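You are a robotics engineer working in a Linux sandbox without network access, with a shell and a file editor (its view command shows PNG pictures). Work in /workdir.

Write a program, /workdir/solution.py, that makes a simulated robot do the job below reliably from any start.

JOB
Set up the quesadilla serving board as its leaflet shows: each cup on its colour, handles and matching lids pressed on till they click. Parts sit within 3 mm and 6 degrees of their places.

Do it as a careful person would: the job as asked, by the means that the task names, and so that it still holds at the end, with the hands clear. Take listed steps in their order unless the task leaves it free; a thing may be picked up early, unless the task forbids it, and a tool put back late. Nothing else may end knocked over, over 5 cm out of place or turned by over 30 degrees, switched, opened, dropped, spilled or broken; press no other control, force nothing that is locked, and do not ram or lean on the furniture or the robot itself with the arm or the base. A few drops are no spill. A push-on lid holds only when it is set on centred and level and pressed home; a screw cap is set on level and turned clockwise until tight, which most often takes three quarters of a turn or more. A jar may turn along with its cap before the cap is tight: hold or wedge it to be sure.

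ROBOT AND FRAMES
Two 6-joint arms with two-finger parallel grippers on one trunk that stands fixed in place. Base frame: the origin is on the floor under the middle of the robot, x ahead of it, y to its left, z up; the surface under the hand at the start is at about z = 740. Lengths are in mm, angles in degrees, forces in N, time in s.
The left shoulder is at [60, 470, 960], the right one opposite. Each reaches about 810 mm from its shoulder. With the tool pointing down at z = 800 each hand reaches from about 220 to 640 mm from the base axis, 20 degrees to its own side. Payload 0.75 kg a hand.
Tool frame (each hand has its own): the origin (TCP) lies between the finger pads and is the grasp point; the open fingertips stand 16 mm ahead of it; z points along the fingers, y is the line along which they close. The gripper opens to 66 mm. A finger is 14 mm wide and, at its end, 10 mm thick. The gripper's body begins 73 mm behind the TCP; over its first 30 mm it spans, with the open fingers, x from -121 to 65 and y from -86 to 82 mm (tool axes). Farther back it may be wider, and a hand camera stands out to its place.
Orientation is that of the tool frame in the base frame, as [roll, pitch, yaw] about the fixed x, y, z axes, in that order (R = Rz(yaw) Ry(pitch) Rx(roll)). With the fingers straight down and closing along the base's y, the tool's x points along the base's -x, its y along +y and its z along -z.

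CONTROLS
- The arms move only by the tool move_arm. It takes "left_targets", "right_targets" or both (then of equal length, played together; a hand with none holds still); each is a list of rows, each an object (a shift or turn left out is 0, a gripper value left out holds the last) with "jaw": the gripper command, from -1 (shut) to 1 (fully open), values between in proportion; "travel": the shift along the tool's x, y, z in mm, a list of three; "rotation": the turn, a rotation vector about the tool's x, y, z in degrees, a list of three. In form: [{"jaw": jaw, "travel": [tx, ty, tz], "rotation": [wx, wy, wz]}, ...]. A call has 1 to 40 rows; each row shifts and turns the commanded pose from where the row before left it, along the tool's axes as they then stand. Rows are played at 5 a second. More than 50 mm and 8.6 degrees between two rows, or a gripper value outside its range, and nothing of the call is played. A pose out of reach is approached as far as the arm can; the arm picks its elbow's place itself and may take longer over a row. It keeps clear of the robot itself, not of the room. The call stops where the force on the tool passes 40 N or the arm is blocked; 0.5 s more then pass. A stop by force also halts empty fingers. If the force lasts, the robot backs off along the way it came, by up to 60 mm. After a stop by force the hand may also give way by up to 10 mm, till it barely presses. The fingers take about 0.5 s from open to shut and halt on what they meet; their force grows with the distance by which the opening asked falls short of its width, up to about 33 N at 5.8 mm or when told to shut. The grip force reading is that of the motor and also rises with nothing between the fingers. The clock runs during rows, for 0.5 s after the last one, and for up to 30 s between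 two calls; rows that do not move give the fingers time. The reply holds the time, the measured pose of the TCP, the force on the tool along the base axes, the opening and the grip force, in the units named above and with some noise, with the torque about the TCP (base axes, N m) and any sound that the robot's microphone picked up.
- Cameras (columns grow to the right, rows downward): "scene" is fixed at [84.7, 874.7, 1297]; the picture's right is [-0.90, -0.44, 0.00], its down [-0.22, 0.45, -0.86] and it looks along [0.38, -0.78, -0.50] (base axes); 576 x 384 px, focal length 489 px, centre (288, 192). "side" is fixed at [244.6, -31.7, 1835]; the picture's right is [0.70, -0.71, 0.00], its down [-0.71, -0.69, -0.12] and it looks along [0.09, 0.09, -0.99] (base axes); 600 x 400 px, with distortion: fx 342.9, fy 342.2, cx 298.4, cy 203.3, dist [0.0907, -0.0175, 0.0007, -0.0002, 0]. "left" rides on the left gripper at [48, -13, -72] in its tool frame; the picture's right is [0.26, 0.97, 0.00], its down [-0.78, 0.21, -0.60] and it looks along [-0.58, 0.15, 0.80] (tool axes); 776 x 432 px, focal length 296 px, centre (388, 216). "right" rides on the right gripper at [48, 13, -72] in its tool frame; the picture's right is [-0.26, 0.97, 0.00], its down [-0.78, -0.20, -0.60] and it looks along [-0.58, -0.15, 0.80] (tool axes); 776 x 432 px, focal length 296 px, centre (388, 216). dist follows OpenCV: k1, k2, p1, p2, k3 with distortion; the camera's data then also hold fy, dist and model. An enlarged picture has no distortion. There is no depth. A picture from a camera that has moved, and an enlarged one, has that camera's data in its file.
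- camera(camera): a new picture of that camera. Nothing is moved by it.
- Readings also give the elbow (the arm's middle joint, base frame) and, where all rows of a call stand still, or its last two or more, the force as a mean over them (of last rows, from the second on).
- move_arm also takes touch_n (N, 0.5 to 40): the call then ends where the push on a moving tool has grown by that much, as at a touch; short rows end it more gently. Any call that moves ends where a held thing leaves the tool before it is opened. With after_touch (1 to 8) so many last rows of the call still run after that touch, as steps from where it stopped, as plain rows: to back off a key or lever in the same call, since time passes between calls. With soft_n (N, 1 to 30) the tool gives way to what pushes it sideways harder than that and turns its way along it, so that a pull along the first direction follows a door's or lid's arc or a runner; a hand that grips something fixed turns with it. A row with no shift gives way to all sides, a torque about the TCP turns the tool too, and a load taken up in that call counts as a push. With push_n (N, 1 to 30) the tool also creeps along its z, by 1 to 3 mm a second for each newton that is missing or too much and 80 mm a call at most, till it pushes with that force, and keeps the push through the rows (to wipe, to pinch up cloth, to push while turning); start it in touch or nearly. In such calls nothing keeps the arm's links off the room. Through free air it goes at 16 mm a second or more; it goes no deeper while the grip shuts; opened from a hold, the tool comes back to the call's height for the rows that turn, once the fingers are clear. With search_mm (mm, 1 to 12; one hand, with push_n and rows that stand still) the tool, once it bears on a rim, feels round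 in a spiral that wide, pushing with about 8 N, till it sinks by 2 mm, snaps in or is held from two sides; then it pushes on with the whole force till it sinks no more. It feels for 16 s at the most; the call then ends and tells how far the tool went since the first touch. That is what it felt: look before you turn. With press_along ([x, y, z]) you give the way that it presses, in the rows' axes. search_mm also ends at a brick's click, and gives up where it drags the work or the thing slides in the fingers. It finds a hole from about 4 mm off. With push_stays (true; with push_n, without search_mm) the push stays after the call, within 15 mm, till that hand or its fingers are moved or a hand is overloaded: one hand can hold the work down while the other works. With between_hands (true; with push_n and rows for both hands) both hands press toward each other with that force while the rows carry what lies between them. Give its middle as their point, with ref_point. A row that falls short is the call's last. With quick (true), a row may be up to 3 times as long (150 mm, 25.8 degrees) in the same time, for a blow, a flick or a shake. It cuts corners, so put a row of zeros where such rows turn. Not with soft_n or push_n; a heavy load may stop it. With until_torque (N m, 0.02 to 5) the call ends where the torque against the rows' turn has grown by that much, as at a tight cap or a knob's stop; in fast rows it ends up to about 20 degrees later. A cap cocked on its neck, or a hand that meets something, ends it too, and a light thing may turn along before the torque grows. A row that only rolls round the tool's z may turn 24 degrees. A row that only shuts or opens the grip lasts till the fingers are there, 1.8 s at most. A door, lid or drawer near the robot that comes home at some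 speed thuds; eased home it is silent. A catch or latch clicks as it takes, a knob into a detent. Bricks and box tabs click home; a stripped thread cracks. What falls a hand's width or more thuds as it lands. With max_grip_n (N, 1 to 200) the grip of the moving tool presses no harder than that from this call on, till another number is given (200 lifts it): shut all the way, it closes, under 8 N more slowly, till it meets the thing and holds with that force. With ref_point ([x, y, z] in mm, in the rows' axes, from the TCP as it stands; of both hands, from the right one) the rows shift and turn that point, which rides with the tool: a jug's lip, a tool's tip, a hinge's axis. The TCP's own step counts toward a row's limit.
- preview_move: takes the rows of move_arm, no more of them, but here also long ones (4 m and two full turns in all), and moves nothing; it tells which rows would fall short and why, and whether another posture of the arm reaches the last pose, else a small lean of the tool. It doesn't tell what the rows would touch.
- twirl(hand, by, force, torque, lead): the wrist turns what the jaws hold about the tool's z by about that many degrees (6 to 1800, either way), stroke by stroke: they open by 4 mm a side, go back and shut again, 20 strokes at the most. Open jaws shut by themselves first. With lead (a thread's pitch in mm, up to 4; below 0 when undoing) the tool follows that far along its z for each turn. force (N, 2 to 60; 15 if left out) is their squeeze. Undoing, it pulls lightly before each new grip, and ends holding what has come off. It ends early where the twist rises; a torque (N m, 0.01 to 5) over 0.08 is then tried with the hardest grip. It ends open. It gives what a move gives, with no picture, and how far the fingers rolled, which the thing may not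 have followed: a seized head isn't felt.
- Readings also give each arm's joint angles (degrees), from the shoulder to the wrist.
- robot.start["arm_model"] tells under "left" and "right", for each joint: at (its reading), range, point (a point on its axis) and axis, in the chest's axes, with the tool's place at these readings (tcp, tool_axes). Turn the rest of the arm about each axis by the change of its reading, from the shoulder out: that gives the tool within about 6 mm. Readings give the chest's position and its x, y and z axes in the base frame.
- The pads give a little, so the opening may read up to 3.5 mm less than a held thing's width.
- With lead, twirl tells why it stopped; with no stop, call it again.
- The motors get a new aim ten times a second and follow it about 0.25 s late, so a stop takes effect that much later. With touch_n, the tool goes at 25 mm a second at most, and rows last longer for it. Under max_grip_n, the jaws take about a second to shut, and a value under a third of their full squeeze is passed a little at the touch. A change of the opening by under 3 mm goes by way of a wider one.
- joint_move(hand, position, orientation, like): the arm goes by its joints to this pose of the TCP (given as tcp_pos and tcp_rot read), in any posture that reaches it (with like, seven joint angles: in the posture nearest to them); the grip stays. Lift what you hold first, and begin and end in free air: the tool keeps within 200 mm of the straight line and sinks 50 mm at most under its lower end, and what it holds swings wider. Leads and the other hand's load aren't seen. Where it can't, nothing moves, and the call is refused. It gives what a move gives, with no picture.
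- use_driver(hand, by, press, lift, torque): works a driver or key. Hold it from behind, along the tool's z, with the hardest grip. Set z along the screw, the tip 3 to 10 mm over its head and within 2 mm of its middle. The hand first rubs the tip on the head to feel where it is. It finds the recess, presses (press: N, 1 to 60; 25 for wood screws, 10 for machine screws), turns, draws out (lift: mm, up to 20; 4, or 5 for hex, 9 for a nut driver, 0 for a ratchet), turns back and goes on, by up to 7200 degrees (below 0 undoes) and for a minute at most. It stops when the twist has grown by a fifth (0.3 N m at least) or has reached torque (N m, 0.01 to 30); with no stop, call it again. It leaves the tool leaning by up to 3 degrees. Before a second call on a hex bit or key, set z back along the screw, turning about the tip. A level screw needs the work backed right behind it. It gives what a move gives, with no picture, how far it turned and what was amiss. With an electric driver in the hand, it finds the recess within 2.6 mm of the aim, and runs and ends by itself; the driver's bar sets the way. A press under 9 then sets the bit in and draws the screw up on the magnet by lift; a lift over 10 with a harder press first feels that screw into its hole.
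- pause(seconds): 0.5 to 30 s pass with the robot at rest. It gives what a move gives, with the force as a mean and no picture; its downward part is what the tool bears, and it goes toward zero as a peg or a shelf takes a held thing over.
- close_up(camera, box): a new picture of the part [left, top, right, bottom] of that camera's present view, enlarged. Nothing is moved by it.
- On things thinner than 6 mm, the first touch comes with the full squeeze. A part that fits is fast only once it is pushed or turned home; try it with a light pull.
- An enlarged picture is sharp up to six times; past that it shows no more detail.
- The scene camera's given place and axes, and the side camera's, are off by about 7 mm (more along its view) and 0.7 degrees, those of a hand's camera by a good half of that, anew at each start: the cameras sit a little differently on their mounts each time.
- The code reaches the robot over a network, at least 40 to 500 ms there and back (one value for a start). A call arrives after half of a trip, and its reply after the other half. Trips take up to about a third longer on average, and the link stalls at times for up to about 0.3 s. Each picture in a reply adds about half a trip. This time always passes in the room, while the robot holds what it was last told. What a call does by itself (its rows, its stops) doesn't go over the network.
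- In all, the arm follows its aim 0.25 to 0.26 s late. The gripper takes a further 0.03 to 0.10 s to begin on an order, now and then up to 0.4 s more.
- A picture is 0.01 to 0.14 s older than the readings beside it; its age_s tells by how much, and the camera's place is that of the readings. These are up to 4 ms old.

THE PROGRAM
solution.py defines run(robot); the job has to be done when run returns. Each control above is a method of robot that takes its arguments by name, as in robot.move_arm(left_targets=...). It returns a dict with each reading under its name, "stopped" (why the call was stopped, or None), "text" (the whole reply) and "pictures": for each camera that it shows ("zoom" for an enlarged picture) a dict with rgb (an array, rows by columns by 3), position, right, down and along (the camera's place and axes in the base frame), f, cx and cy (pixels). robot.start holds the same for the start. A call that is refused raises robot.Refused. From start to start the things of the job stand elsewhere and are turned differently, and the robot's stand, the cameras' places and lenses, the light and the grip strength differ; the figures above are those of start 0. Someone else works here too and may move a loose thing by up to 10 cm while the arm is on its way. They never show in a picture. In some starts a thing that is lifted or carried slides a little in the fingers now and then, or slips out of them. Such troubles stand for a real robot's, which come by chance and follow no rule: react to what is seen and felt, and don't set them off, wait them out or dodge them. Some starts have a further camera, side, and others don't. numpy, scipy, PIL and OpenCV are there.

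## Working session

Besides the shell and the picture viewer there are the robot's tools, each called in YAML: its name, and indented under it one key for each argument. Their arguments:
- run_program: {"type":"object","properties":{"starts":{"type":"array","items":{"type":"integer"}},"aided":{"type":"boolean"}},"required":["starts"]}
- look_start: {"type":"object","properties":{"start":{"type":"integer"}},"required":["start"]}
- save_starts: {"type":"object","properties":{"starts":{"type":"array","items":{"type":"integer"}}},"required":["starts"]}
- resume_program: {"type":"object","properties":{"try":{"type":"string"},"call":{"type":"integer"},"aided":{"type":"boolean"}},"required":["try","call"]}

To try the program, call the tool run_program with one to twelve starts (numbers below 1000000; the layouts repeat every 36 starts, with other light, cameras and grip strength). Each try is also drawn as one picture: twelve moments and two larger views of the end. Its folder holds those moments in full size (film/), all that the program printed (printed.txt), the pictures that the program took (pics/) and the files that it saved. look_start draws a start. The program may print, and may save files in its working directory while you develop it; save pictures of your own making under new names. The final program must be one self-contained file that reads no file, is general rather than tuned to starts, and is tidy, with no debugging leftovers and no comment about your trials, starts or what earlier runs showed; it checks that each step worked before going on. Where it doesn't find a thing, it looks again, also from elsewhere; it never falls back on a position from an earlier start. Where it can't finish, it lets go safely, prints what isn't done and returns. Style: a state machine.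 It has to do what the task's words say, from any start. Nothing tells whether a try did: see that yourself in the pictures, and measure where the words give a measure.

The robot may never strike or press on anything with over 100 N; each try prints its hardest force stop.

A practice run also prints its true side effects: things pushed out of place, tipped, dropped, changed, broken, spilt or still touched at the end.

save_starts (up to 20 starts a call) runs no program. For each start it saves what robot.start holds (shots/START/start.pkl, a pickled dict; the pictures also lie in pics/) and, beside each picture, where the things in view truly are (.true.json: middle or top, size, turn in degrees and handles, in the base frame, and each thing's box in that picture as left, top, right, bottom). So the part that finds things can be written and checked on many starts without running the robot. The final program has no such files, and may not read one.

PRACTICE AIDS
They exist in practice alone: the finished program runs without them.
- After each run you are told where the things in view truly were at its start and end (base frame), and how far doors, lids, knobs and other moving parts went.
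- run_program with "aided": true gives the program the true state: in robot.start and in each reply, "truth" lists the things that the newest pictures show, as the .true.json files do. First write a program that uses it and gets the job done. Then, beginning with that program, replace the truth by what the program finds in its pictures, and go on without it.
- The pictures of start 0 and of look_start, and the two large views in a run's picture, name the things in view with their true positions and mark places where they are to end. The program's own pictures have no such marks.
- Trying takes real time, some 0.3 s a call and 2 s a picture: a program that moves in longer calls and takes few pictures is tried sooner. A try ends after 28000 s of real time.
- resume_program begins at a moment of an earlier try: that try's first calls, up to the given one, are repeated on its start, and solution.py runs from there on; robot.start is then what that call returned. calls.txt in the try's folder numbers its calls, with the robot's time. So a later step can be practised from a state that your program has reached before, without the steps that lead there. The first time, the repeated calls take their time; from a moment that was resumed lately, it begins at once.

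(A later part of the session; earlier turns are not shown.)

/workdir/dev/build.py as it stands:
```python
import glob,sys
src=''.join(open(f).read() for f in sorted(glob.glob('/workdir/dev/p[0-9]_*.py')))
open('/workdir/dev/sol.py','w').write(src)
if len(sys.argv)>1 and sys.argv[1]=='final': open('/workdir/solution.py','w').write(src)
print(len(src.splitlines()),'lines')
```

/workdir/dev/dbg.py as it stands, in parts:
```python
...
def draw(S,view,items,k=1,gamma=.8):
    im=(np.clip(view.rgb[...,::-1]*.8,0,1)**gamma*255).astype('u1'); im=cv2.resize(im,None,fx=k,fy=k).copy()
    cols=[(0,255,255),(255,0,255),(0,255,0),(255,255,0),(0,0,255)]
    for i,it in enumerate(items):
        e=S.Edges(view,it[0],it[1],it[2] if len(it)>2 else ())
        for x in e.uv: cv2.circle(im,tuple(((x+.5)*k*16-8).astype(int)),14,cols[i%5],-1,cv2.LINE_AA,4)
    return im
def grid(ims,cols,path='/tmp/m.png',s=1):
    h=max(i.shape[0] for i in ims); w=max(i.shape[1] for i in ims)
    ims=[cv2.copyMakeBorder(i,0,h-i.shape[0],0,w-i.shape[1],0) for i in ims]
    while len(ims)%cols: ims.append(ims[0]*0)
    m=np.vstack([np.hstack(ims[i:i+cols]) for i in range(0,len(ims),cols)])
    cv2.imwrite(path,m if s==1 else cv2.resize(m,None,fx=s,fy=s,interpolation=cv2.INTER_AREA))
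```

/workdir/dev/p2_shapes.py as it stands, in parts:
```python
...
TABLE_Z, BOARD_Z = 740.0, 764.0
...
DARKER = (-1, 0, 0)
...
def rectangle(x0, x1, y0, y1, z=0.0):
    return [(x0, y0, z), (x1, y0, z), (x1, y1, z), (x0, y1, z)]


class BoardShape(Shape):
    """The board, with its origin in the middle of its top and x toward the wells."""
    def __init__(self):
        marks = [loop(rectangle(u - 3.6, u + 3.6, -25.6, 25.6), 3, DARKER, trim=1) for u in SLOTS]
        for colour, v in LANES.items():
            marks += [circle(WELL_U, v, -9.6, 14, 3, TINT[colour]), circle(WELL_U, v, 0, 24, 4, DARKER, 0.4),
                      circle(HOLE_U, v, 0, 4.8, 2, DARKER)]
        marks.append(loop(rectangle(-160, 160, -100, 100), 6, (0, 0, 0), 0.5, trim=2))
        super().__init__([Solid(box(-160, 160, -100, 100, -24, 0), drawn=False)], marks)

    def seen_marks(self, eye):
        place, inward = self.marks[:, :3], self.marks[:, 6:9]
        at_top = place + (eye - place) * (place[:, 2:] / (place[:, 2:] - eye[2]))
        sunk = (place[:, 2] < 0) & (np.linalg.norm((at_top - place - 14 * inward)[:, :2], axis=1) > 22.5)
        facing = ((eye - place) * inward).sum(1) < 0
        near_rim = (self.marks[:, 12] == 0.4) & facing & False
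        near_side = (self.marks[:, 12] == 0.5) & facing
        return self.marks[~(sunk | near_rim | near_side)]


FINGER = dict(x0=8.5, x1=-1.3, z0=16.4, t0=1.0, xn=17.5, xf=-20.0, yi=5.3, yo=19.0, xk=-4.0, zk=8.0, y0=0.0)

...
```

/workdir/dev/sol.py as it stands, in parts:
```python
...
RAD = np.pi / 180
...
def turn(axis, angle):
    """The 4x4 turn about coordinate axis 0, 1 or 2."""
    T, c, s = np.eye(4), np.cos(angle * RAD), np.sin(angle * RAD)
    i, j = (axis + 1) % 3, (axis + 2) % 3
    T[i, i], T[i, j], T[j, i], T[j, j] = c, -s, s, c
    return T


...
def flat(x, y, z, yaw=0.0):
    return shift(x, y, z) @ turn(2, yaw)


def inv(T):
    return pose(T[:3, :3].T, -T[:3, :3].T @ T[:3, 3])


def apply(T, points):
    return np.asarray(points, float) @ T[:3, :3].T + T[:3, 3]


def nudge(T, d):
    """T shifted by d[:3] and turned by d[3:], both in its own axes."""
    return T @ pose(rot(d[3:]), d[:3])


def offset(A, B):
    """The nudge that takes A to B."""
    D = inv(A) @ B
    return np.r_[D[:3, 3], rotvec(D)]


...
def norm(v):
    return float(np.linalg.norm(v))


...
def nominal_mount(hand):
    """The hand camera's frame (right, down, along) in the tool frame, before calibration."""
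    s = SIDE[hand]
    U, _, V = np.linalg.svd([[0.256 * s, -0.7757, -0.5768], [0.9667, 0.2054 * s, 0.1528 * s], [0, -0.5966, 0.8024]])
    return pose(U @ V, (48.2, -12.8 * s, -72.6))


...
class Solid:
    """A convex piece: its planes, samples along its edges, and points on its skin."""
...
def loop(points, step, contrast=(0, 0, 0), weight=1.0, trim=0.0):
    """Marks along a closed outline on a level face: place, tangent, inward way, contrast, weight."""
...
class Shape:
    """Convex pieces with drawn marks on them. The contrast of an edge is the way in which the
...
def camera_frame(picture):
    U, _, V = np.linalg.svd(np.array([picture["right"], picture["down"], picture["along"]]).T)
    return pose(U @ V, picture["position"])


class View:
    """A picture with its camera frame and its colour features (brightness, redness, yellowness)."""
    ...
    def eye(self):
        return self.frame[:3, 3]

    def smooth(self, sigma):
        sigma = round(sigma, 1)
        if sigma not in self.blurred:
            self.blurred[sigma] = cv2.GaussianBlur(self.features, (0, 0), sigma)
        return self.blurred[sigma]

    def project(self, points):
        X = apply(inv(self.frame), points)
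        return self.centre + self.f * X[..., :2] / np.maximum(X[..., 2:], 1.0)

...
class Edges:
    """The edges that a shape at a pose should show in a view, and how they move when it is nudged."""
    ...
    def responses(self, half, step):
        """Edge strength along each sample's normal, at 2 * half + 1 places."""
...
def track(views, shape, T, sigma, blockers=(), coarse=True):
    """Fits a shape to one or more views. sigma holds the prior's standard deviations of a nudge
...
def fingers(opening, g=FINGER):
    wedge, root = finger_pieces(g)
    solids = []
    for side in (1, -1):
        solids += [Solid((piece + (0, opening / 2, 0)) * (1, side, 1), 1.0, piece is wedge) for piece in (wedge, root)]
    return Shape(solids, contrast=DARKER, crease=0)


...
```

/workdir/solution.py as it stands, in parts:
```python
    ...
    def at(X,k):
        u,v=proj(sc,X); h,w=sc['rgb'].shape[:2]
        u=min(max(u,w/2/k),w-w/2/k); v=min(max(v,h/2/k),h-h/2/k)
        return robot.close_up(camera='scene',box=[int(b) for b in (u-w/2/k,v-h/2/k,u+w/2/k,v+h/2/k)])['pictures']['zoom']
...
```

View /tmp/m.png

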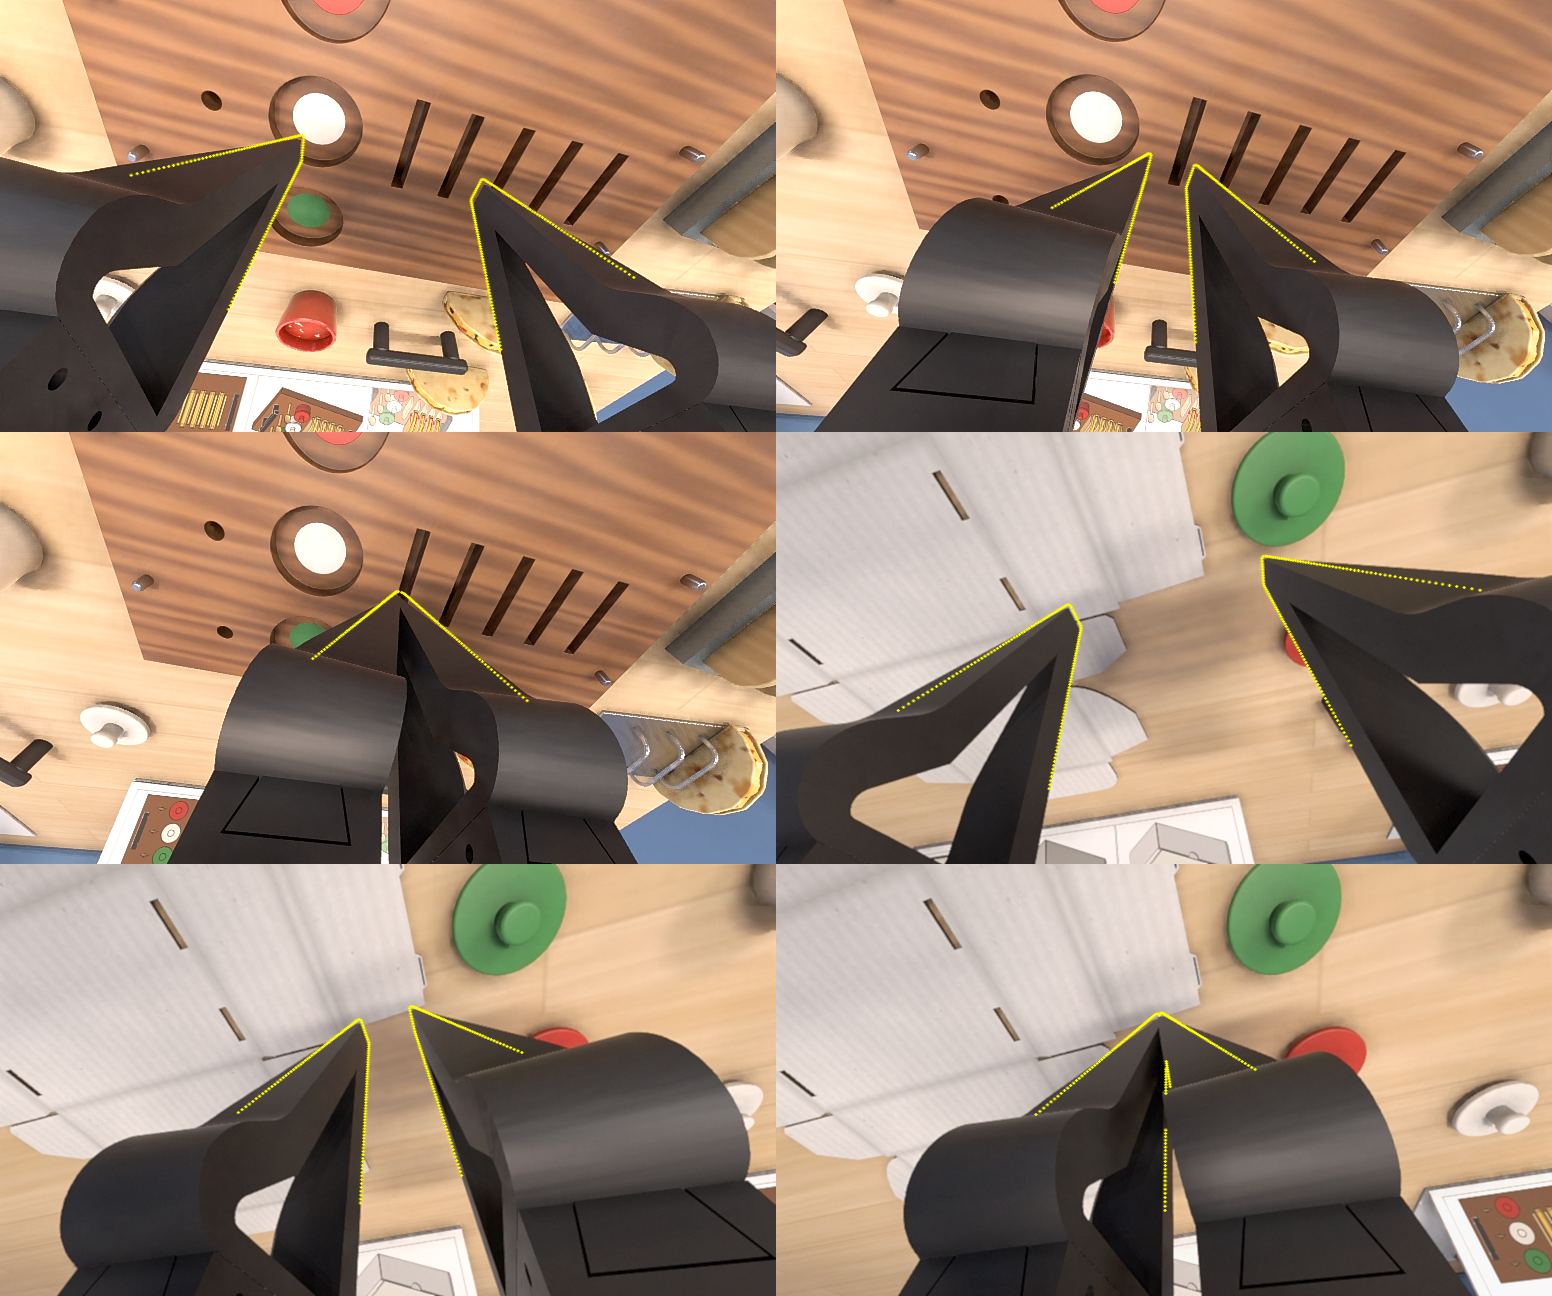

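```bash
cd /workdir; cat > dev/fitdim.py <<'EOF'
import numpy as np, sol as S
from scipy.spatial import cKDTree
def measure(e,half,step):
    t=e.responses(half,step); r=np.arange(len(t))
    pk=(t*np.exp(-.5*(np.arange(-half,half+1)/half)**2))[:,1:-1].argmax(1)+1
    a,b,c=t[r,pk-1],t[r,pk],t[r,pk+1]
    found=(pk-half+np.clip((a-c)/(2*(a-2*b+c)-1e-9),-1,1))*step
    return found,b**2/(b**2+.02**2)*(b>.9*np.maximum(a,c))*e.weight
def fitdim(make,g,gs,obs,sched=((6,2),(5,1.5),(4,1),(3,1),(3,1),(3,1)),verbose=True):
    "make(g,arg)->Shape; obs: dict(views=[(view,arg)],T,sigma,blockers)"
    g=dict(g); g0=dict(g); keys=list(gs); n=len(keys)
    for o in obs: o['d']=np.zeros(6); o['sigma']=np.maximum(np.array(o['sigma'],float),1e-3)
    for half,step in sched:
        cache={}
        def sh(k,arg):
            if (k,arg) not in cache: cache[k,arg]=make(g if k is None else {**g,k:g[k]+.25},arg)
            return cache[k,arg]
        rows=[]
        for o in obs:
            T=S.nudge(o['T'],o['d']); A=[];J=[];F=[];W=[]
            for v,arg in o['views']:
                e=S.Edges(v,sh(None,arg),T,o.get('blockers',()))
                if len(e.uv)<3: continue
                f,w=measure(e,half,step); cols=[]
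                for k in keys:
                    e2=S.Edges(v,sh(k,arg),T,o.get('blockers',()))
                    i=cKDTree(np.c_[e2.uv,e2.normal*10,e2.marks[:,:3]*2]).query(np.c_[e.uv,e.normal*10,e.marks[:,:3]*2])[1]
                    d=((e2.uv[i]-e.uv)*(e.normal+e2.normal[i])/2).sum(1)/.25
                    d[np.abs(d)>4*v.f/np.linalg.norm(v.eye-T[:3,3])+10]=0; cols.append(d)
                A.append(np.array(cols).T);J.append(e.jacobian);F.append(f);W.append(w*min(1,100/max(w.sum(),1)))
            rows.append((np.vstack(A),np.vstack(J),np.concatenate(F),np.concatenate(W)) if A else None)
        N=n+6*len(obs); x=np.zeros(N)
        prior=np.r_[[1/gs[k]**2 for k in keys],np.concatenate([1/o['sigma']**2 for o in obs])]
        cur=np.r_[[g[k]-g0[k] for k in keys],np.concatenate([o['d'] for o in obs])]
        for it in range(6):
            H=np.diag(prior); b=-prior*cur; ss=sw=st=0
            for i,r in enumerate(rows):
                if r is None: continue
                idx=np.r_[:n,n+6*i:n+6*i+6]; M=np.c_[r[0],r[1]]; res=r[2]-M@x[idx]
                w=r[3]/(1+(res/(.45*half*step))**2)**2
                H[np.ix_(idx,idx)]+=M.T@(M*w[:,None]); b[idx]+=M.T@(w*r[2]); ss+=w@res**2; sw+=w.sum(); st+=r[3].sum()
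            x=np.linalg.solve(H,b)
        for j,k in enumerate(keys): g[k]+=x[j]
        for i,o in enumerate(obs): o['d']=o['d']+x[n+6*i:n+6*i+6]
        if verbose: print({k:round(float(g[k]),2) for k in keys},'rms %.2f in %.2f'%(np.sqrt(ss/sw),sw/st))
    print('sd',dict(zip(keys,np.sqrt(np.diag(np.linalg.inv(H)))[:n].round(2).tolist())))
    for o in obs: o['fit']=S.nudge(o['T'],o['d'])
    return g
EOF
cat > /tmp/a.py <<'EOF'
import sys,pickle,time; sys.path.insert(0,'/workdir/dev')
import sol as S, dbg, numpy as np
from fitdim import *
np.set_printoptions(suppress=True,precision=2,linewidth=220)
o=pickle.load(open('/workdir/runs/007_start4/out.pkl','rb'))
obs=[]; sg=[3.5]*3+[.35]*3
g=dict(S.FINGER,yo=23)
for h,idx in (('left',(0,1,2,3)),('right',(6,7,8,9))):
    vs=[]
    for i in idx:
        _,op,p,z=o['fing'][i]; vs+=[(S.View(p,S.nominal_mount(h)),op),(S.View(z,S.nominal_mount(h)@S.inv(S.camera_frame(p))@S.camera_frame(z)),op)]
    obs.append(dict(views=vs,T=np.eye(4),sigma=sg,h=h))
for s in range(20):
    if s==4: continue
    st=pickle.load(open(f'/workdir/shots/{s}/start.pkl','rb'))
    for h in S.HANDS:
        obs.append(dict(views=[(S.View(st['pictures'][h],S.nominal_mount(h)),66.)],T=np.eye(4),sigma=sg,h=h))
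sh=S.fingers(66,g)
for ob in obs:
    ob['T0']=S.track([ob['views'][0][0]],sh,np.eye(4),sg).T
    ob['T']=ob['T0']
for k in range(2):
    g=fitdim(lambda g,a:S.fingers(a,g),g,dict(x0=3,x1=3,z0=.01,t0=1,xn=5,xf=5,yi=3,yo=5,xk=3,zk=3,y0=1),obs,sched=((6,2),(4,1),(3,1)))
    for ob in obs: ob['T']=ob['fit']
D=np.array([S.offset(np.eye(4),ob['fit']) for ob in obs]); print(D[:6]); print(D[0::2].mean(0),D[1::2].mean(0),D.std(0))
dbg.grid([dbg.draw(S,v,[(S.fingers(a,g),obs[k]['fit'])]) for k in (0,1) for v,a in (obs[k]['views'][0],obs[k]['views'][1])],2)
pickle.dump((g,D),open('/tmp/fing.pkl','wb'))
EOF
time python /tmp/a.py
```

```text
{'x0': 8.24, 'x1': -1.57, 'z0': 16.4, 't0': 1.88, 'xn': 18.15, 'xf': -21.59, 'yi': 5.72, 'yo': 25.54, 'xk': -4.0, 'zk': 8.0, 'y0': 0.12} rms 0.70 in 0.95
{'x0': 8.36, 'x1': -1.55, 'z0': 16.4, 't0': 1.87, 'xn': 18.31, 'xf': -20.95, 'yi': 5.39, 'yo': 25.22, 'xk': -4.0, 'zk': 8.0, 'y0': 0.07} rms 0.33 in 0.92
{'x0': 8.34, 'x1': -1.57, 'z0': 16.4, 't0': 1.87, 'xn': 18.35, 'xf': -20.92, 'yi': 5.37, 'yo': 25.05, 'xk': -4.0, 'zk': 8.0, 'y0': 0.08} rms 0.27 in 0.91
sd {'x0': 0.53, 'x1': 0.53, 'z0': 0.01, 't0': 0.06, 'xn': 0.53, 'xf': 0.54, 'yi': 0.06, 'yo': 0.11, 'xk': 3.0, 'zk': 3.0, 'y0': 0.02}
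{'x0': 8.22, 'x1': -1.76, 'z0': 16.39, 't0': 1.81, 'xn': 18.2, 'xf': -21.4, 'yi': 5.59, 'yo': 25.18, 'xk': -4.0, 'zk': 8.0, 'y0': 0.15} rms 0.65 in 0.96
{'x0': 8.32, 'x1': -1.61, 'z0': 16.4, 't0': 1.87, 'xn': 18.31, 'xf': -20.95, 'yi': 5.39, 'yo': 25.09, 'xk': -4.0, 'zk': 8.0, 'y0': 0.11} rms 0.32 in 0.92
{'x0': 8.33, 'x1': -1.59, 'z0': 16.4, 't0': 1.87, 'xn': 18.35, 'xf': -21.03, 'yi': 5.42, 'yo': 25.0, 'xk': -4.0, 'zk': 8.0, 'y0': 0.09} rms 0.26 in 0.91
sd {'x0': 0.53, 'x1': 0.53, 'z0': 0.01, 't0': 0.07, 'xn': 0.53, 'xf': 0.54, 'yi': 0.06, 'yo': 0.11, 'xk': 3.0, 'zk': 3.0, 'y0': 0.02}
[[-4.89  2.46  5.14  0.21 -0.25  0.12]
 [ 0.06  1.25  1.59 -0.12 -0.57 -0.07]
 [-1.14  3.01 -0.94 -0.27 -0.59  0.17]
 [ 0.87 -0.17 -1.75 -0.22 -0.67  0.24]
 [-2.27  1.81 -0.81  0.09 -0.59  0.18]
 [-1.14  3.03 -1.05 -0.23 -0.49 -0.08]]
[-0.5   0.57 -0.92  0.1  -0.53  0.1 ] [ 0.44  0.86 -1.04 -0.1  -0.43 -0.07] [3.79 2.18 3.64 0.24 0.22 0.36]
real	0m42.258s
user	0m44.273s
sys	0m2.413s
```

View /tmp/m.png

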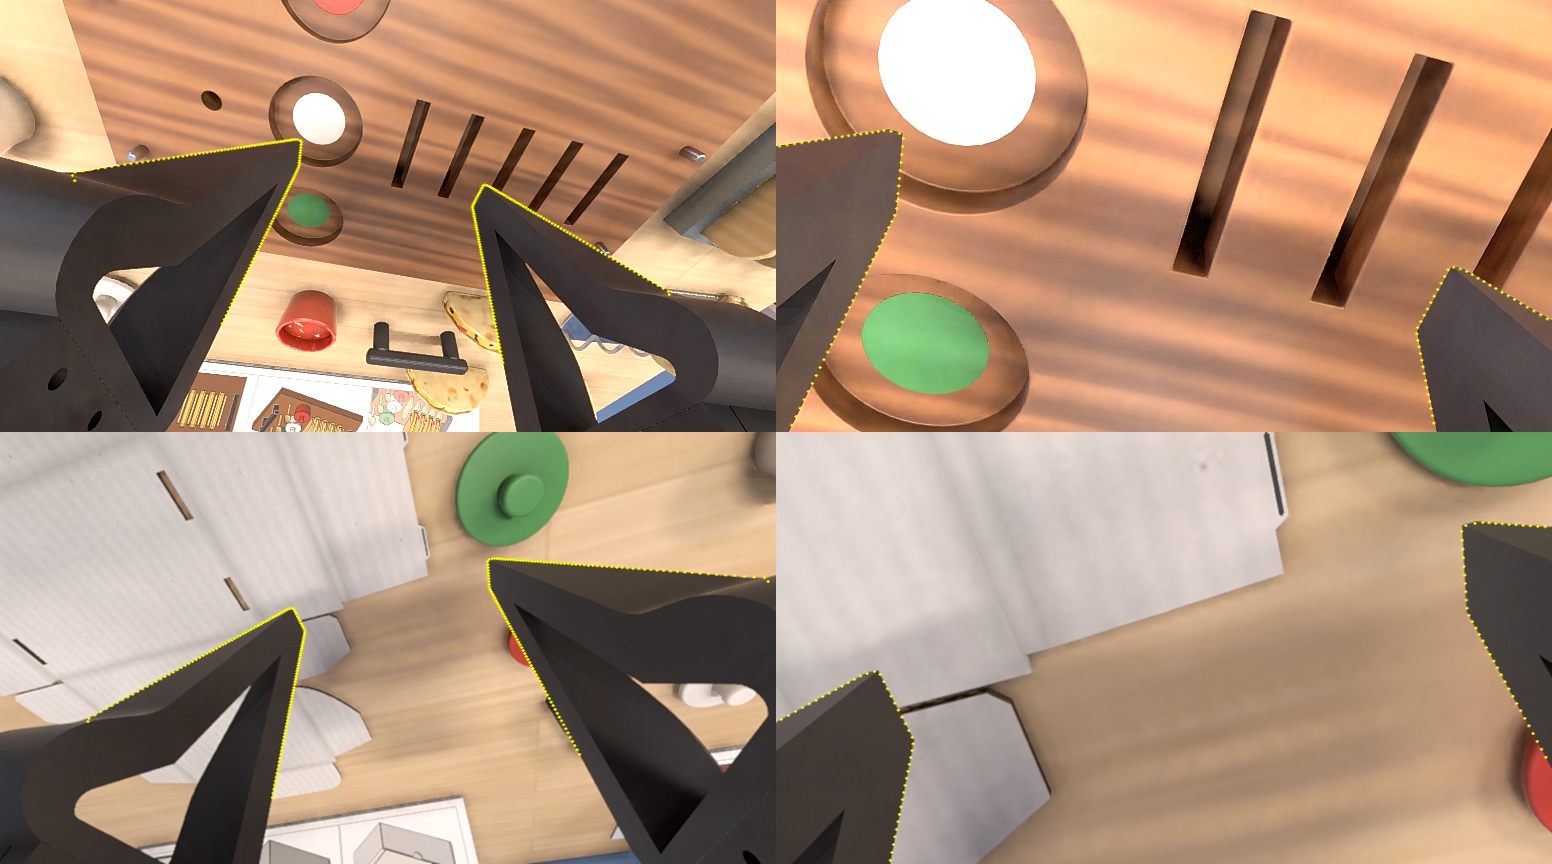

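```bash
cd /workdir; python - <<'EOF'
import pickle,cv2,numpy as np,sys
sys.path.insert(0,'dev'); import dbg
ims=[];ims2=[]
for s in range(20):
    st=pickle.load(open(f'shots/{s}/start.pkl','rb'))
    im=st['pictures']['scene']['rgb'][...,::-1].copy(); cv2.putText(im,str(s),(5,25),0,1,(0,255,255),2); ims.append(im)
    im=st['pictures']['right' if s%2 else 'left']['rgb'][...,::-1].copy(); ims2.append(im)
dbg.grid(ims,4,'/tmp/m.png',.75); dbg.grid(ims2,4,'/tmp/m2.png',.5)
EOF
```

```text
(no output)
```

View /tmp/m.png

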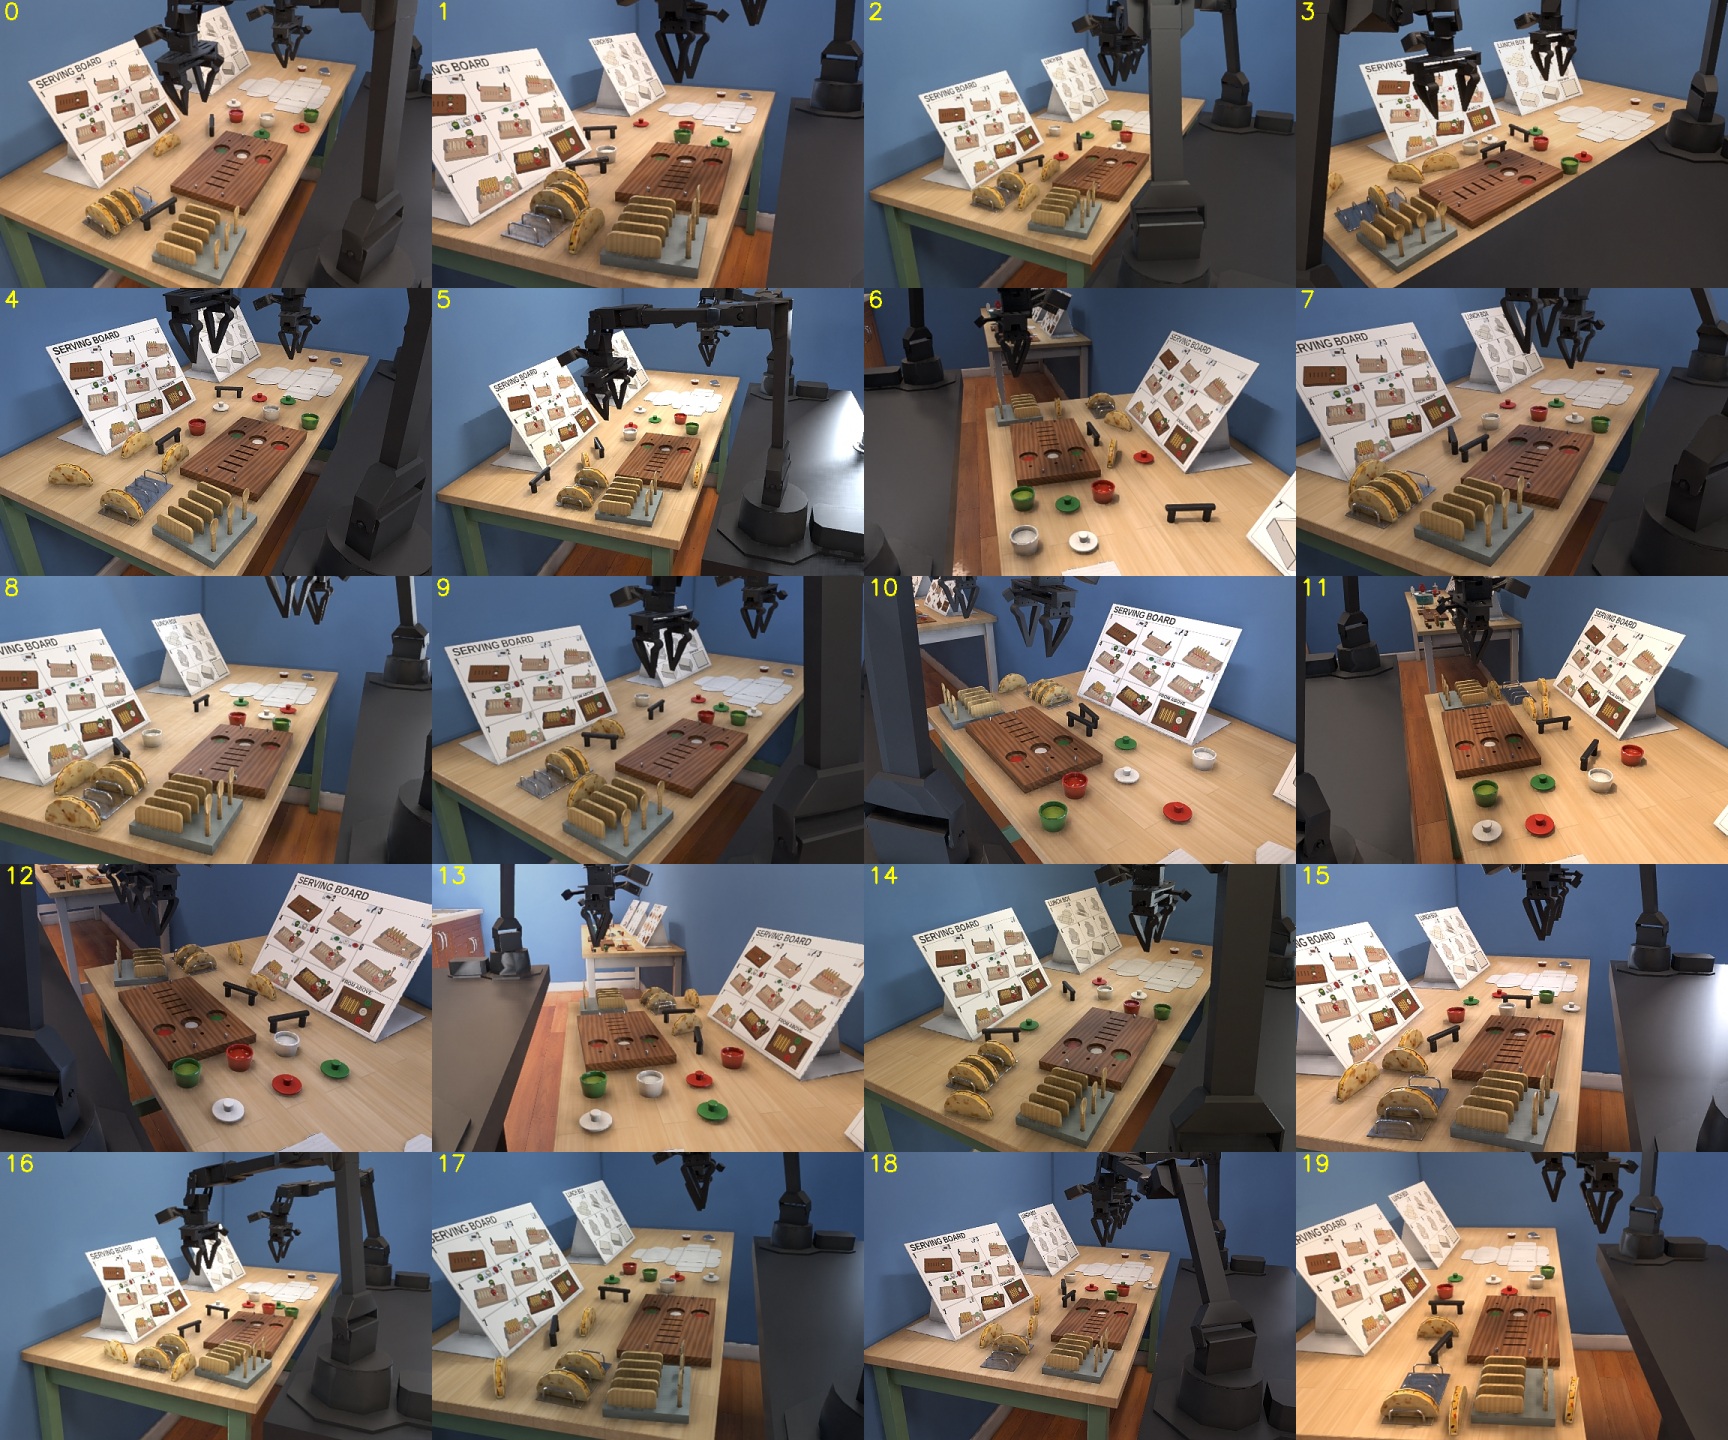

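View /tmp/m2.png

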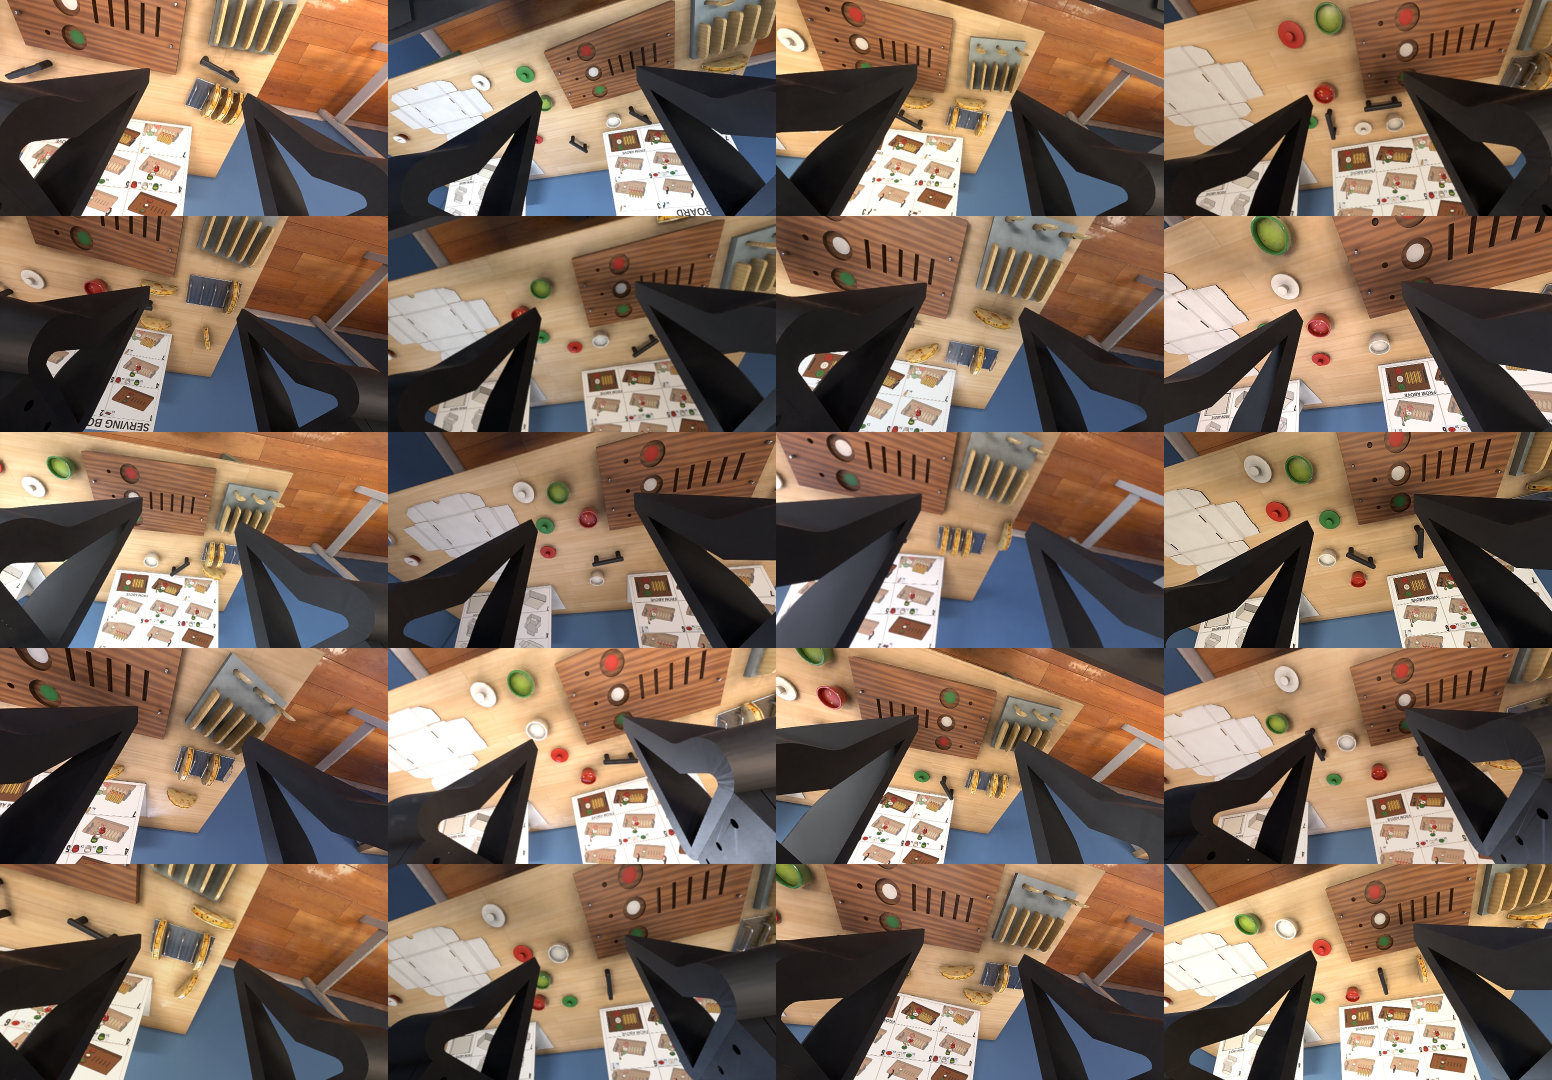

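```bash
cd /workdir; python - <<'EOF'
import re
s=open('dev/p2_shapes.py').read()
i=s.index('FINGER = dict'); 
s=s[:i]+'''FINGER_WEDGE = np.array([(x, y, 16.0) for x in (8.2, -1.7) for y in (0.1, 1.95)]
                        + [(x, y, -36.4) for x in (18.65, -20.7) for y in (5.4, 25.0)])
FINGER_ROOT = np.array([(x, y, z) for x, z, y0, y1 in ((18, -36, 5, 25), (-21, -36, 5, 25), (25, -46, 6, 30),
                                                       (28, -58, 6, 32), (25, -75, 6, 34), (-32, -60, 6, 32),
                                                       (-32, -75, 6, 34)) for y in (y0, y1)], float)


def fingers(opening, drawn=False):
    return Shape([Solid((piece + (0, opening / 2, 0)) * (1, side, 1), 1.0, drawn and piece is FINGER_WEDGE)
                  for side in (1, -1) for piece in (FINGER_WEDGE, FINGER_ROOT)], contrast=DARKER, crease=0)


BOARD = BoardShape()
'''
s=s.replace("        near_rim = (self.marks[:, 12] == 0.4) & facing & False\n","").replace("sunk | near_rim | near_side","sunk | near_side")
s=s.replace("loop(rectangle(-160, 160, -100, 100), 6, (0, 0, 0), 0.5, trim=2)","loop(rectangle(-160, 160, -100, 100), 6, DARKER, 0.5, trim=2)")
open('dev/p2_shapes.py','w').write(s)
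EOF
cat > dev/p3_seeing.py <<'EOF'


# ---------------------------------------------------------------- finding things

class Plan:
    """A level grid over a part of the table, onto which views are laid."""

    def __init__(self, x0, x1, y0, y1, cell):
        self.cell, self.corner = cell, np.array([x0, y0], float)
        self.y, self.x = np.mgrid[y0:y1:cell, x0:x1:cell]

    def lay(self, view, image, z):
        """The image as it lies on the plane at height z, and where that plane is in sight."""
        points = np.stack([self.x, self.y, z + 0 * self.x], -1)
        pixels = view.project(points).astype(np.float32)
        ahead = (points - view.eye) @ view.frame[:3, 2] > 30
        free = cv2.remap(view.free(), pixels, None, cv2.INTER_NEAREST, borderValue=0) * ahead
        return cv2.remap(image, pixels, None, cv2.INTER_LINEAR, borderMode=cv2.BORDER_REPLICATE), free.astype(np.float32)

    def correlate(self, maps, points, weights, yaw):
        """For each place of a turned pattern of points: the sum of the maps under them, with their weights."""
        cells = np.rint(apply(turn(2, yaw), points)[:, :2] / self.cell).astype(int)
        half = np.abs(cells).max()
        total = 0
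        for image, weight in zip(maps, weights):
            kernel = np.zeros((2 * half + 1, 2 * half + 1), np.float32)
            np.add.at(kernel, (cells[:, 1] + half, cells[:, 0] + half), weight)
            total = total + cv2.filter2D(image, -1, kernel, borderType=cv2.BORDER_CONSTANT)
        return total

    def peaks(self, scores, yaws, z, count, apart):
        """The best poses in a stack of score maps, one for each yaw."""
        scores = np.array(scores)
        best, found = scores.max(0), []
        for _ in range(count):
            row, column = np.unravel_index(best.argmax(), best.shape)
            x, y = self.x[row, column], self.y[row, column]
            found.append((float(best[row, column]), flat(x, y, z, yaws[scores[:, row, column].argmax()])))
            best[np.hypot(self.x - x, self.y - y) < apart] = -np.inf
        return found


def sweep_board(view, plan, yaws, marks):
    """Poses at which the board's marks match the slopes of brightness and redness in a view."""
    image, free = plan.lay(view, view.smooth(1.0), BOARD_Z - 2)
    image, free = cv2.GaussianBlur(image, (0, 0), 1.0), cv2.erode(free, np.ones((3, 3)))
    maps = []
    for channel in (0, 1):
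        slope = [cv2.Sobel(image[..., channel], -1, *order) / 8 for order in ((1, 0), (0, 1))]
        maps += [s / (np.hypot(*slope) + 0.05) * free for s in slope]
    scores = []
    for yaw in yaws:
        inward = apply(turn(2, yaw), marks[:, 6:9])
        weights = [inward[:, axis] * marks[:, 9 + channel] * marks[:, 12] for channel in (0, 1) for axis in (0, 1)]
        scores.append(plan.correlate(maps, marks[:, :3], weights, yaw) / marks[:, 12].sum())
    return plan.peaks(scores, yaws, BOARD_Z, 4, 20)


def about(frame, T, sigma):
    """Nudges of T that amount to nudges of another frame with the given standard deviations."""
    D = inv(frame) @ T
    R, p = D[:3, :3].T, D[:3, 3]
    swing = np.cross(np.eye(3), p).T * RAD
    return np.block([[R, R @ swing], [np.zeros((3, 3)), R]]) * np.asarray(sigma, float)
EOF
python - <<'EOF'
s=open('/workdir/dev/p1_geom.py').read()
s=s.replace('''    def project(self, points):
        X = apply''','''    def free(self):
        """The pixels that no blocker covers."""
        mask = np.ones(self.size[::-1], np.uint8)
        for shape, T in self.blockers:
            for solid in shape.solids:
                corners = apply(T, solid.corners)
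                if ((corners - self.eye) @ self.frame[:3, 2]).max() > 0:
                    hull = cv2.convexHull(self.project(corners).clip(-3e4, 3e4).astype(np.int32))
                    cv2.fillConvexPoly(mask, hull, 0)
        return cv2.erode(mask, np.ones((7, 7)))

    def project(self, points):
        X = apply''')
open('/workdir/dev/p1_geom.py','w').write(s)
EOF
python dev/build.py; cat > /tmp/a.py <<'EOF'
import sys,pickle,time; sys.path.insert(0,'/workdir/dev')
import sol as S, dbg, numpy as np, cv2, json
np.set_printoptions(suppress=True,precision=2,linewidth=220)
ims=[]
for s in range(20):
    st=pickle.load(open(f'/workdir/shots/{s}/start.pkl','rb'))
    tr=[t for t in json.load(open(f'/workdir/shots/{s}/pics/000_scene.true.json'))['things'] if t['name']=='serving board'][0]
    for h in S.HANDS:
        p=st['pictures'][h]; v=S.View(p,S.nominal_mount(h)); F=S.fingers(66,True)
        f=S.track([v],F,np.eye(4),[4,3,4,.35,.35,.35]); mount=S.inv(f.T)@S.nominal_mount(h)
        tool=S.camera_frame(p)@S.inv(S.nominal_mount(h)); v.frame=tool@mount; v.blockers=[(S.fingers(66),tool)]
        t=time.time(); c=S.sweep_board(v,S.Plan(100,760,-480,480,3.),np.arange(0,360,4),S.BOARD.marks); t1=time.time()-t
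        fits=[S.track([v],S.BOARD,T,np.c_[np.diag([5,5,8,0,0,2.])[:,[0,1,2,5]],np.diag([0,0,0,3,3,0.])[:,3:5]]) for sc,T in c]
        k=np.argmax([x.support*x.seen for x in fits]); b=fits[k]
        print(s,h,'fing %.2f'%f.support,np.array([x[0] for x in c]),np.array([x.support for x in fits]),k,'%.0f'%b.seen,S.offset(S.flat(*tr['centre'][:2],764,tr['yaw']),b.T),'%.1f %.1f'%(t1,time.time()-t-t1))
        if s<6: 
            im=dbg.draw(S,v,[(S.BOARD,b.T)]); im[v.free()==0,0]=120; ims.append(im)
dbg.grid(ims,3,s=.7)
EOF
python /tmp/a.py
```

```text
519 lines
0 left fing 0.96 [0.39 0.27 0.25 0.24] [0.92 0.52 0.45 0.61] 0 265 [-6.93 16.79 -5.19  0.7   1.44  3.12] 3.4 0.4
0 right fing 0.97 [0.39 0.29 0.27 0.25] [0.91 0.89 0.55 0.62] 0 300 [-11.27   7.6    4.08   2.06   0.98   0.05] 3.3 0.4
1 left fing 0.96 [0.35 0.25 0.25 0.22] [0.91 0.56 0.48 0.42] 0 309 [15.14 -6.94  8.98 -0.48 -2.81  0.09] 3.3 0.5
1 right fing 0.97 [0.61 0.28 0.27 0.27] [0.88 0.51 0.41 0.41] 0 392 [-1.83 -7.97 -1.58 -1.27  0.46  1.56] 3.4 0.5
2 left fing 0.94 [0.43 0.28 0.27 0.24] [0.88 0.45 0.46 0.32] 0 316 [ 9.62  0.93  7.16  0.   -1.52  1.32] 3.4 0.6
2 right fing 0.94 [0.62 0.3  0.28 0.28] [0.94 0.56 0.46 0.46] 0 412 [-7.86  7.28  0.42  1.87 -0.53  3.66] 3.5 0.7
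3 left fing 0.97 [0.5  0.3  0.29 0.28] [0.83 0.46 0.52 0.4 ] 0 335 [ 4.02 -0.58  1.04  0.98  0.02 -1.53] 3.4 0.6
3 right fing 0.93 [0.49 0.28 0.27 0.27] [0.79 0.48 0.38 0.35] 0 358 [11.29 15.72 -4.58  0.69 -1.9  -3.67] 3.3 0.6
4 left fing 0.95 [0.28 0.19 0.19 0.18] [0.94 0.48 0.53 0.34] 0 193 [-5.59  1.04 -2.21 -1.29  0.77  2.73] 3.3 0.5
4 right fing 0.95 [0.42 0.26 0.26 0.26] [0.82 0.76 0.45 0.52] 0 287 [ 5.74  7.59 -3.96  0.86 -1.17 -1.02] 3.4 0.5
5 left fing 0.96 [0.23 0.23 0.23 0.22] [0.21 0.22 0.19 0.24] 3 342 [-321.12   34.25    0.02    0.28    0.24 -172.69] 3.3 0.6
5 right fing 0.91 [0.42 0.21 0.19 0.18] [0.74 0.4  0.28 0.33] 0 306 [10.15 17.99  0.09  1.73 -0.91 -2.72] 3.4 0.7
6 left fing 0.95 [0.46 0.32 0.28 0.28] [0.84 0.44 0.5  0.47] 0 299 [-2.11 12.04 -0.27  1.74  0.78  0.92] 3.4 0.6
6 right fing 0.92 [0.31 0.22 0.21 0.21] [0.75 0.37 0.42 0.6 ] 0 324 [-13.03  -1.98   5.59  -0.71   2.7   -2.43] 3.3 0.5
7 left fing 0.95 [0.47 0.3  0.28 0.27] [0.82 0.44 0.43 0.36] 0 330 [ 6.05 -6.16  3.27 -1.29 -1.35  0.98] 3.4 0.7
7 right fing 0.94 [0.35 0.21 0.21 0.2 ] [0.95 0.95 0.45 0.59] 0 256 [ -3.58 -11.03   2.84  -2.43   1.26   0.95] 3.3 0.5
8 left fing 0.90 [0.46 0.31 0.28 0.28] [0.86 0.39 0.47 0.43] 0 304 [-15.45  13.62   0.5    0.17   0.74   5.59] 3.3 0.6
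8 right fing 0.93 [0.25 0.16 0.13 0.13] [0.86 0.28 0.35 0.33] 0 223 [-14.23   5.6    6.5    0.71   2.36  -1.96] 3.4 0.5
9 left fing 0.94 [0.44 0.3  0.27 0.26] [0.89 0.56 0.55 0.64] 0 268 [ -3.41 -10.38   2.59  -3.1   -0.46   1.36] 3.4 0.5
9 right fing 0.96 [0.32 0.25 0.23 0.22] [0.89 0.48 0.72 0.53] 0 309 [-13.44  -1.63   6.87  -0.19   2.53  -0.97] 3.3 0.5
10 left fing 0.91 [0.41 0.3  0.29 0.28] [0.65 0.39 0.34 0.3 ] 0 315 [ 12.17 -12.38   5.45  -1.69  -2.24  -0.07] 3.4 0.7
10 right fing 0.93 [0.51 0.28 0.25 0.24] [0.87 0.6  0.42 0.54] 0 353 [ 8.1  12.29 -3.37  1.53 -1.75 -0.55] 3.4 0.5
11 left fing 0.97 [0.35 0.31 0.25 0.25] [0.89 0.52 0.65 0.57] 0 270 [-9.24 -0.01 -5.55  0.05  1.78 -0.66] 3.4 0.5
11 right fing 0.97 [0.52 0.27 0.26 0.26] [0.94 0.45 0.61 0.47] 0 375 [10.1   4.86 -4.75  0.1  -1.83 -0.36] 3.3 0.5
12 left fing 0.94 [0.38 0.27 0.27 0.25] [0.91 0.58 0.51 0.41] 0 259 [  4.24 -17.52   4.58  -2.15  -1.44  -2.2 ] 3.3 0.5
12 right fing 0.94 [0.55 0.29 0.27 0.27] [0.82 0.48 0.41 0.43] 0 401 [ 0.24  7.97  0.31  1.57 -1.2   3.89] 3.4 0.5
13 left fing 0.92 [0.38 0.27 0.26 0.24] [0.89 0.53 0.47 0.38] 0 296 [ 13.69 -10.48   9.64  -0.95  -3.01  -1.79] 3.4 0.6
13 right fing 0.77 [0.51 0.27 0.26 0.25] [0.78 0.37 0.54 0.38] 0 387 [  5.37  -7.87 -10.19  -1.56  -0.2    1.8 ] 3.3 0.4
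14 left fing 0.92 [0.5  0.22 0.22 0.21] [0.91 0.47 0.29 0.4 ] 0 327 [ 4.52 -0.34 -0.45 -0.1  -1.2  -1.74] 3.2 0.5
14 right fing 0.95 [0.43 0.32 0.28 0.28] [0.79 0.34 0.34 0.42] 0 361 [-19.98   8.85  -6.58   2.83   1.78  -0.45] 3.3 0.5
15 left fing 0.92 [0.56 0.33 0.31 0.31] [0.85 0.49 0.49 0.42] 0 376 [-5.02  2.75 -2.95 -0.3   0.5   2.23] 3.3 0.4
15 right fing 0.83 [0.52 0.27 0.25 0.25] [0.88 0.59 0.43 0.42] 0 356 [-0.64  9.36 -1.96  1.53 -0.81 -0.13] 3.3 0.4
16 left fing 0.93 [0.12 0.12 0.12 0.12] [0.22 0.21 0.16 0.2 ] 0 367 [-292.81  179.98  -12.96   -7.26   -3.41  173.57] 3.3 0.5
16 right fing 0.94 [0.38 0.24 0.24 0.23] [0.89 0.48 0.7  0.49] 0 329 [ -7.19 -18.12   4.95  -3.61   2.66   0.33] 3.3 0.4
17 left fing 0.95 [0.58 0.32 0.31 0.31] [0.85 0.4  0.37 0.44] 0 396 [ 7.96 16.5   2.19  4.16  0.5  -3.17] 3.3 0.4
17 right fing 0.91 [0.52 0.31 0.28 0.27] [0.75 0.49 0.4  0.4 ] 0 371 [-10.57   8.58   2.28   2.52   0.47   1.24] 3.3 0.5
18 left fing 0.94 [0.48 0.31 0.31 0.31] [0.93 0.32 0.54 0.48] 0 328 [11.68 -2.78  4.45 -0.58 -1.98  1.43] 3.2 0.4
18 right fing 0.97 [0.28 0.16 0.15 0.15] [0.9  0.38 0.78 0.3 ] 0 215 [-14.76  -9.34   7.69  -0.51   2.45   1.57] 3.2 0.4
19 left fing 0.91 [0.23 0.17 0.17 0.15] [0.77 0.18 0.23 0.21] 0 160 [ 2.33 10.34  3.29  2.    0.73  0.04] 3.2 0.3
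19 right fing 0.95 [0.6  0.31 0.29 0.27] [0.93 0.58 0.45 0.47] 0 399 [ 8.05 -0.28 -1.62 -0.47 -0.92  0.67] 3.1 0.4
```

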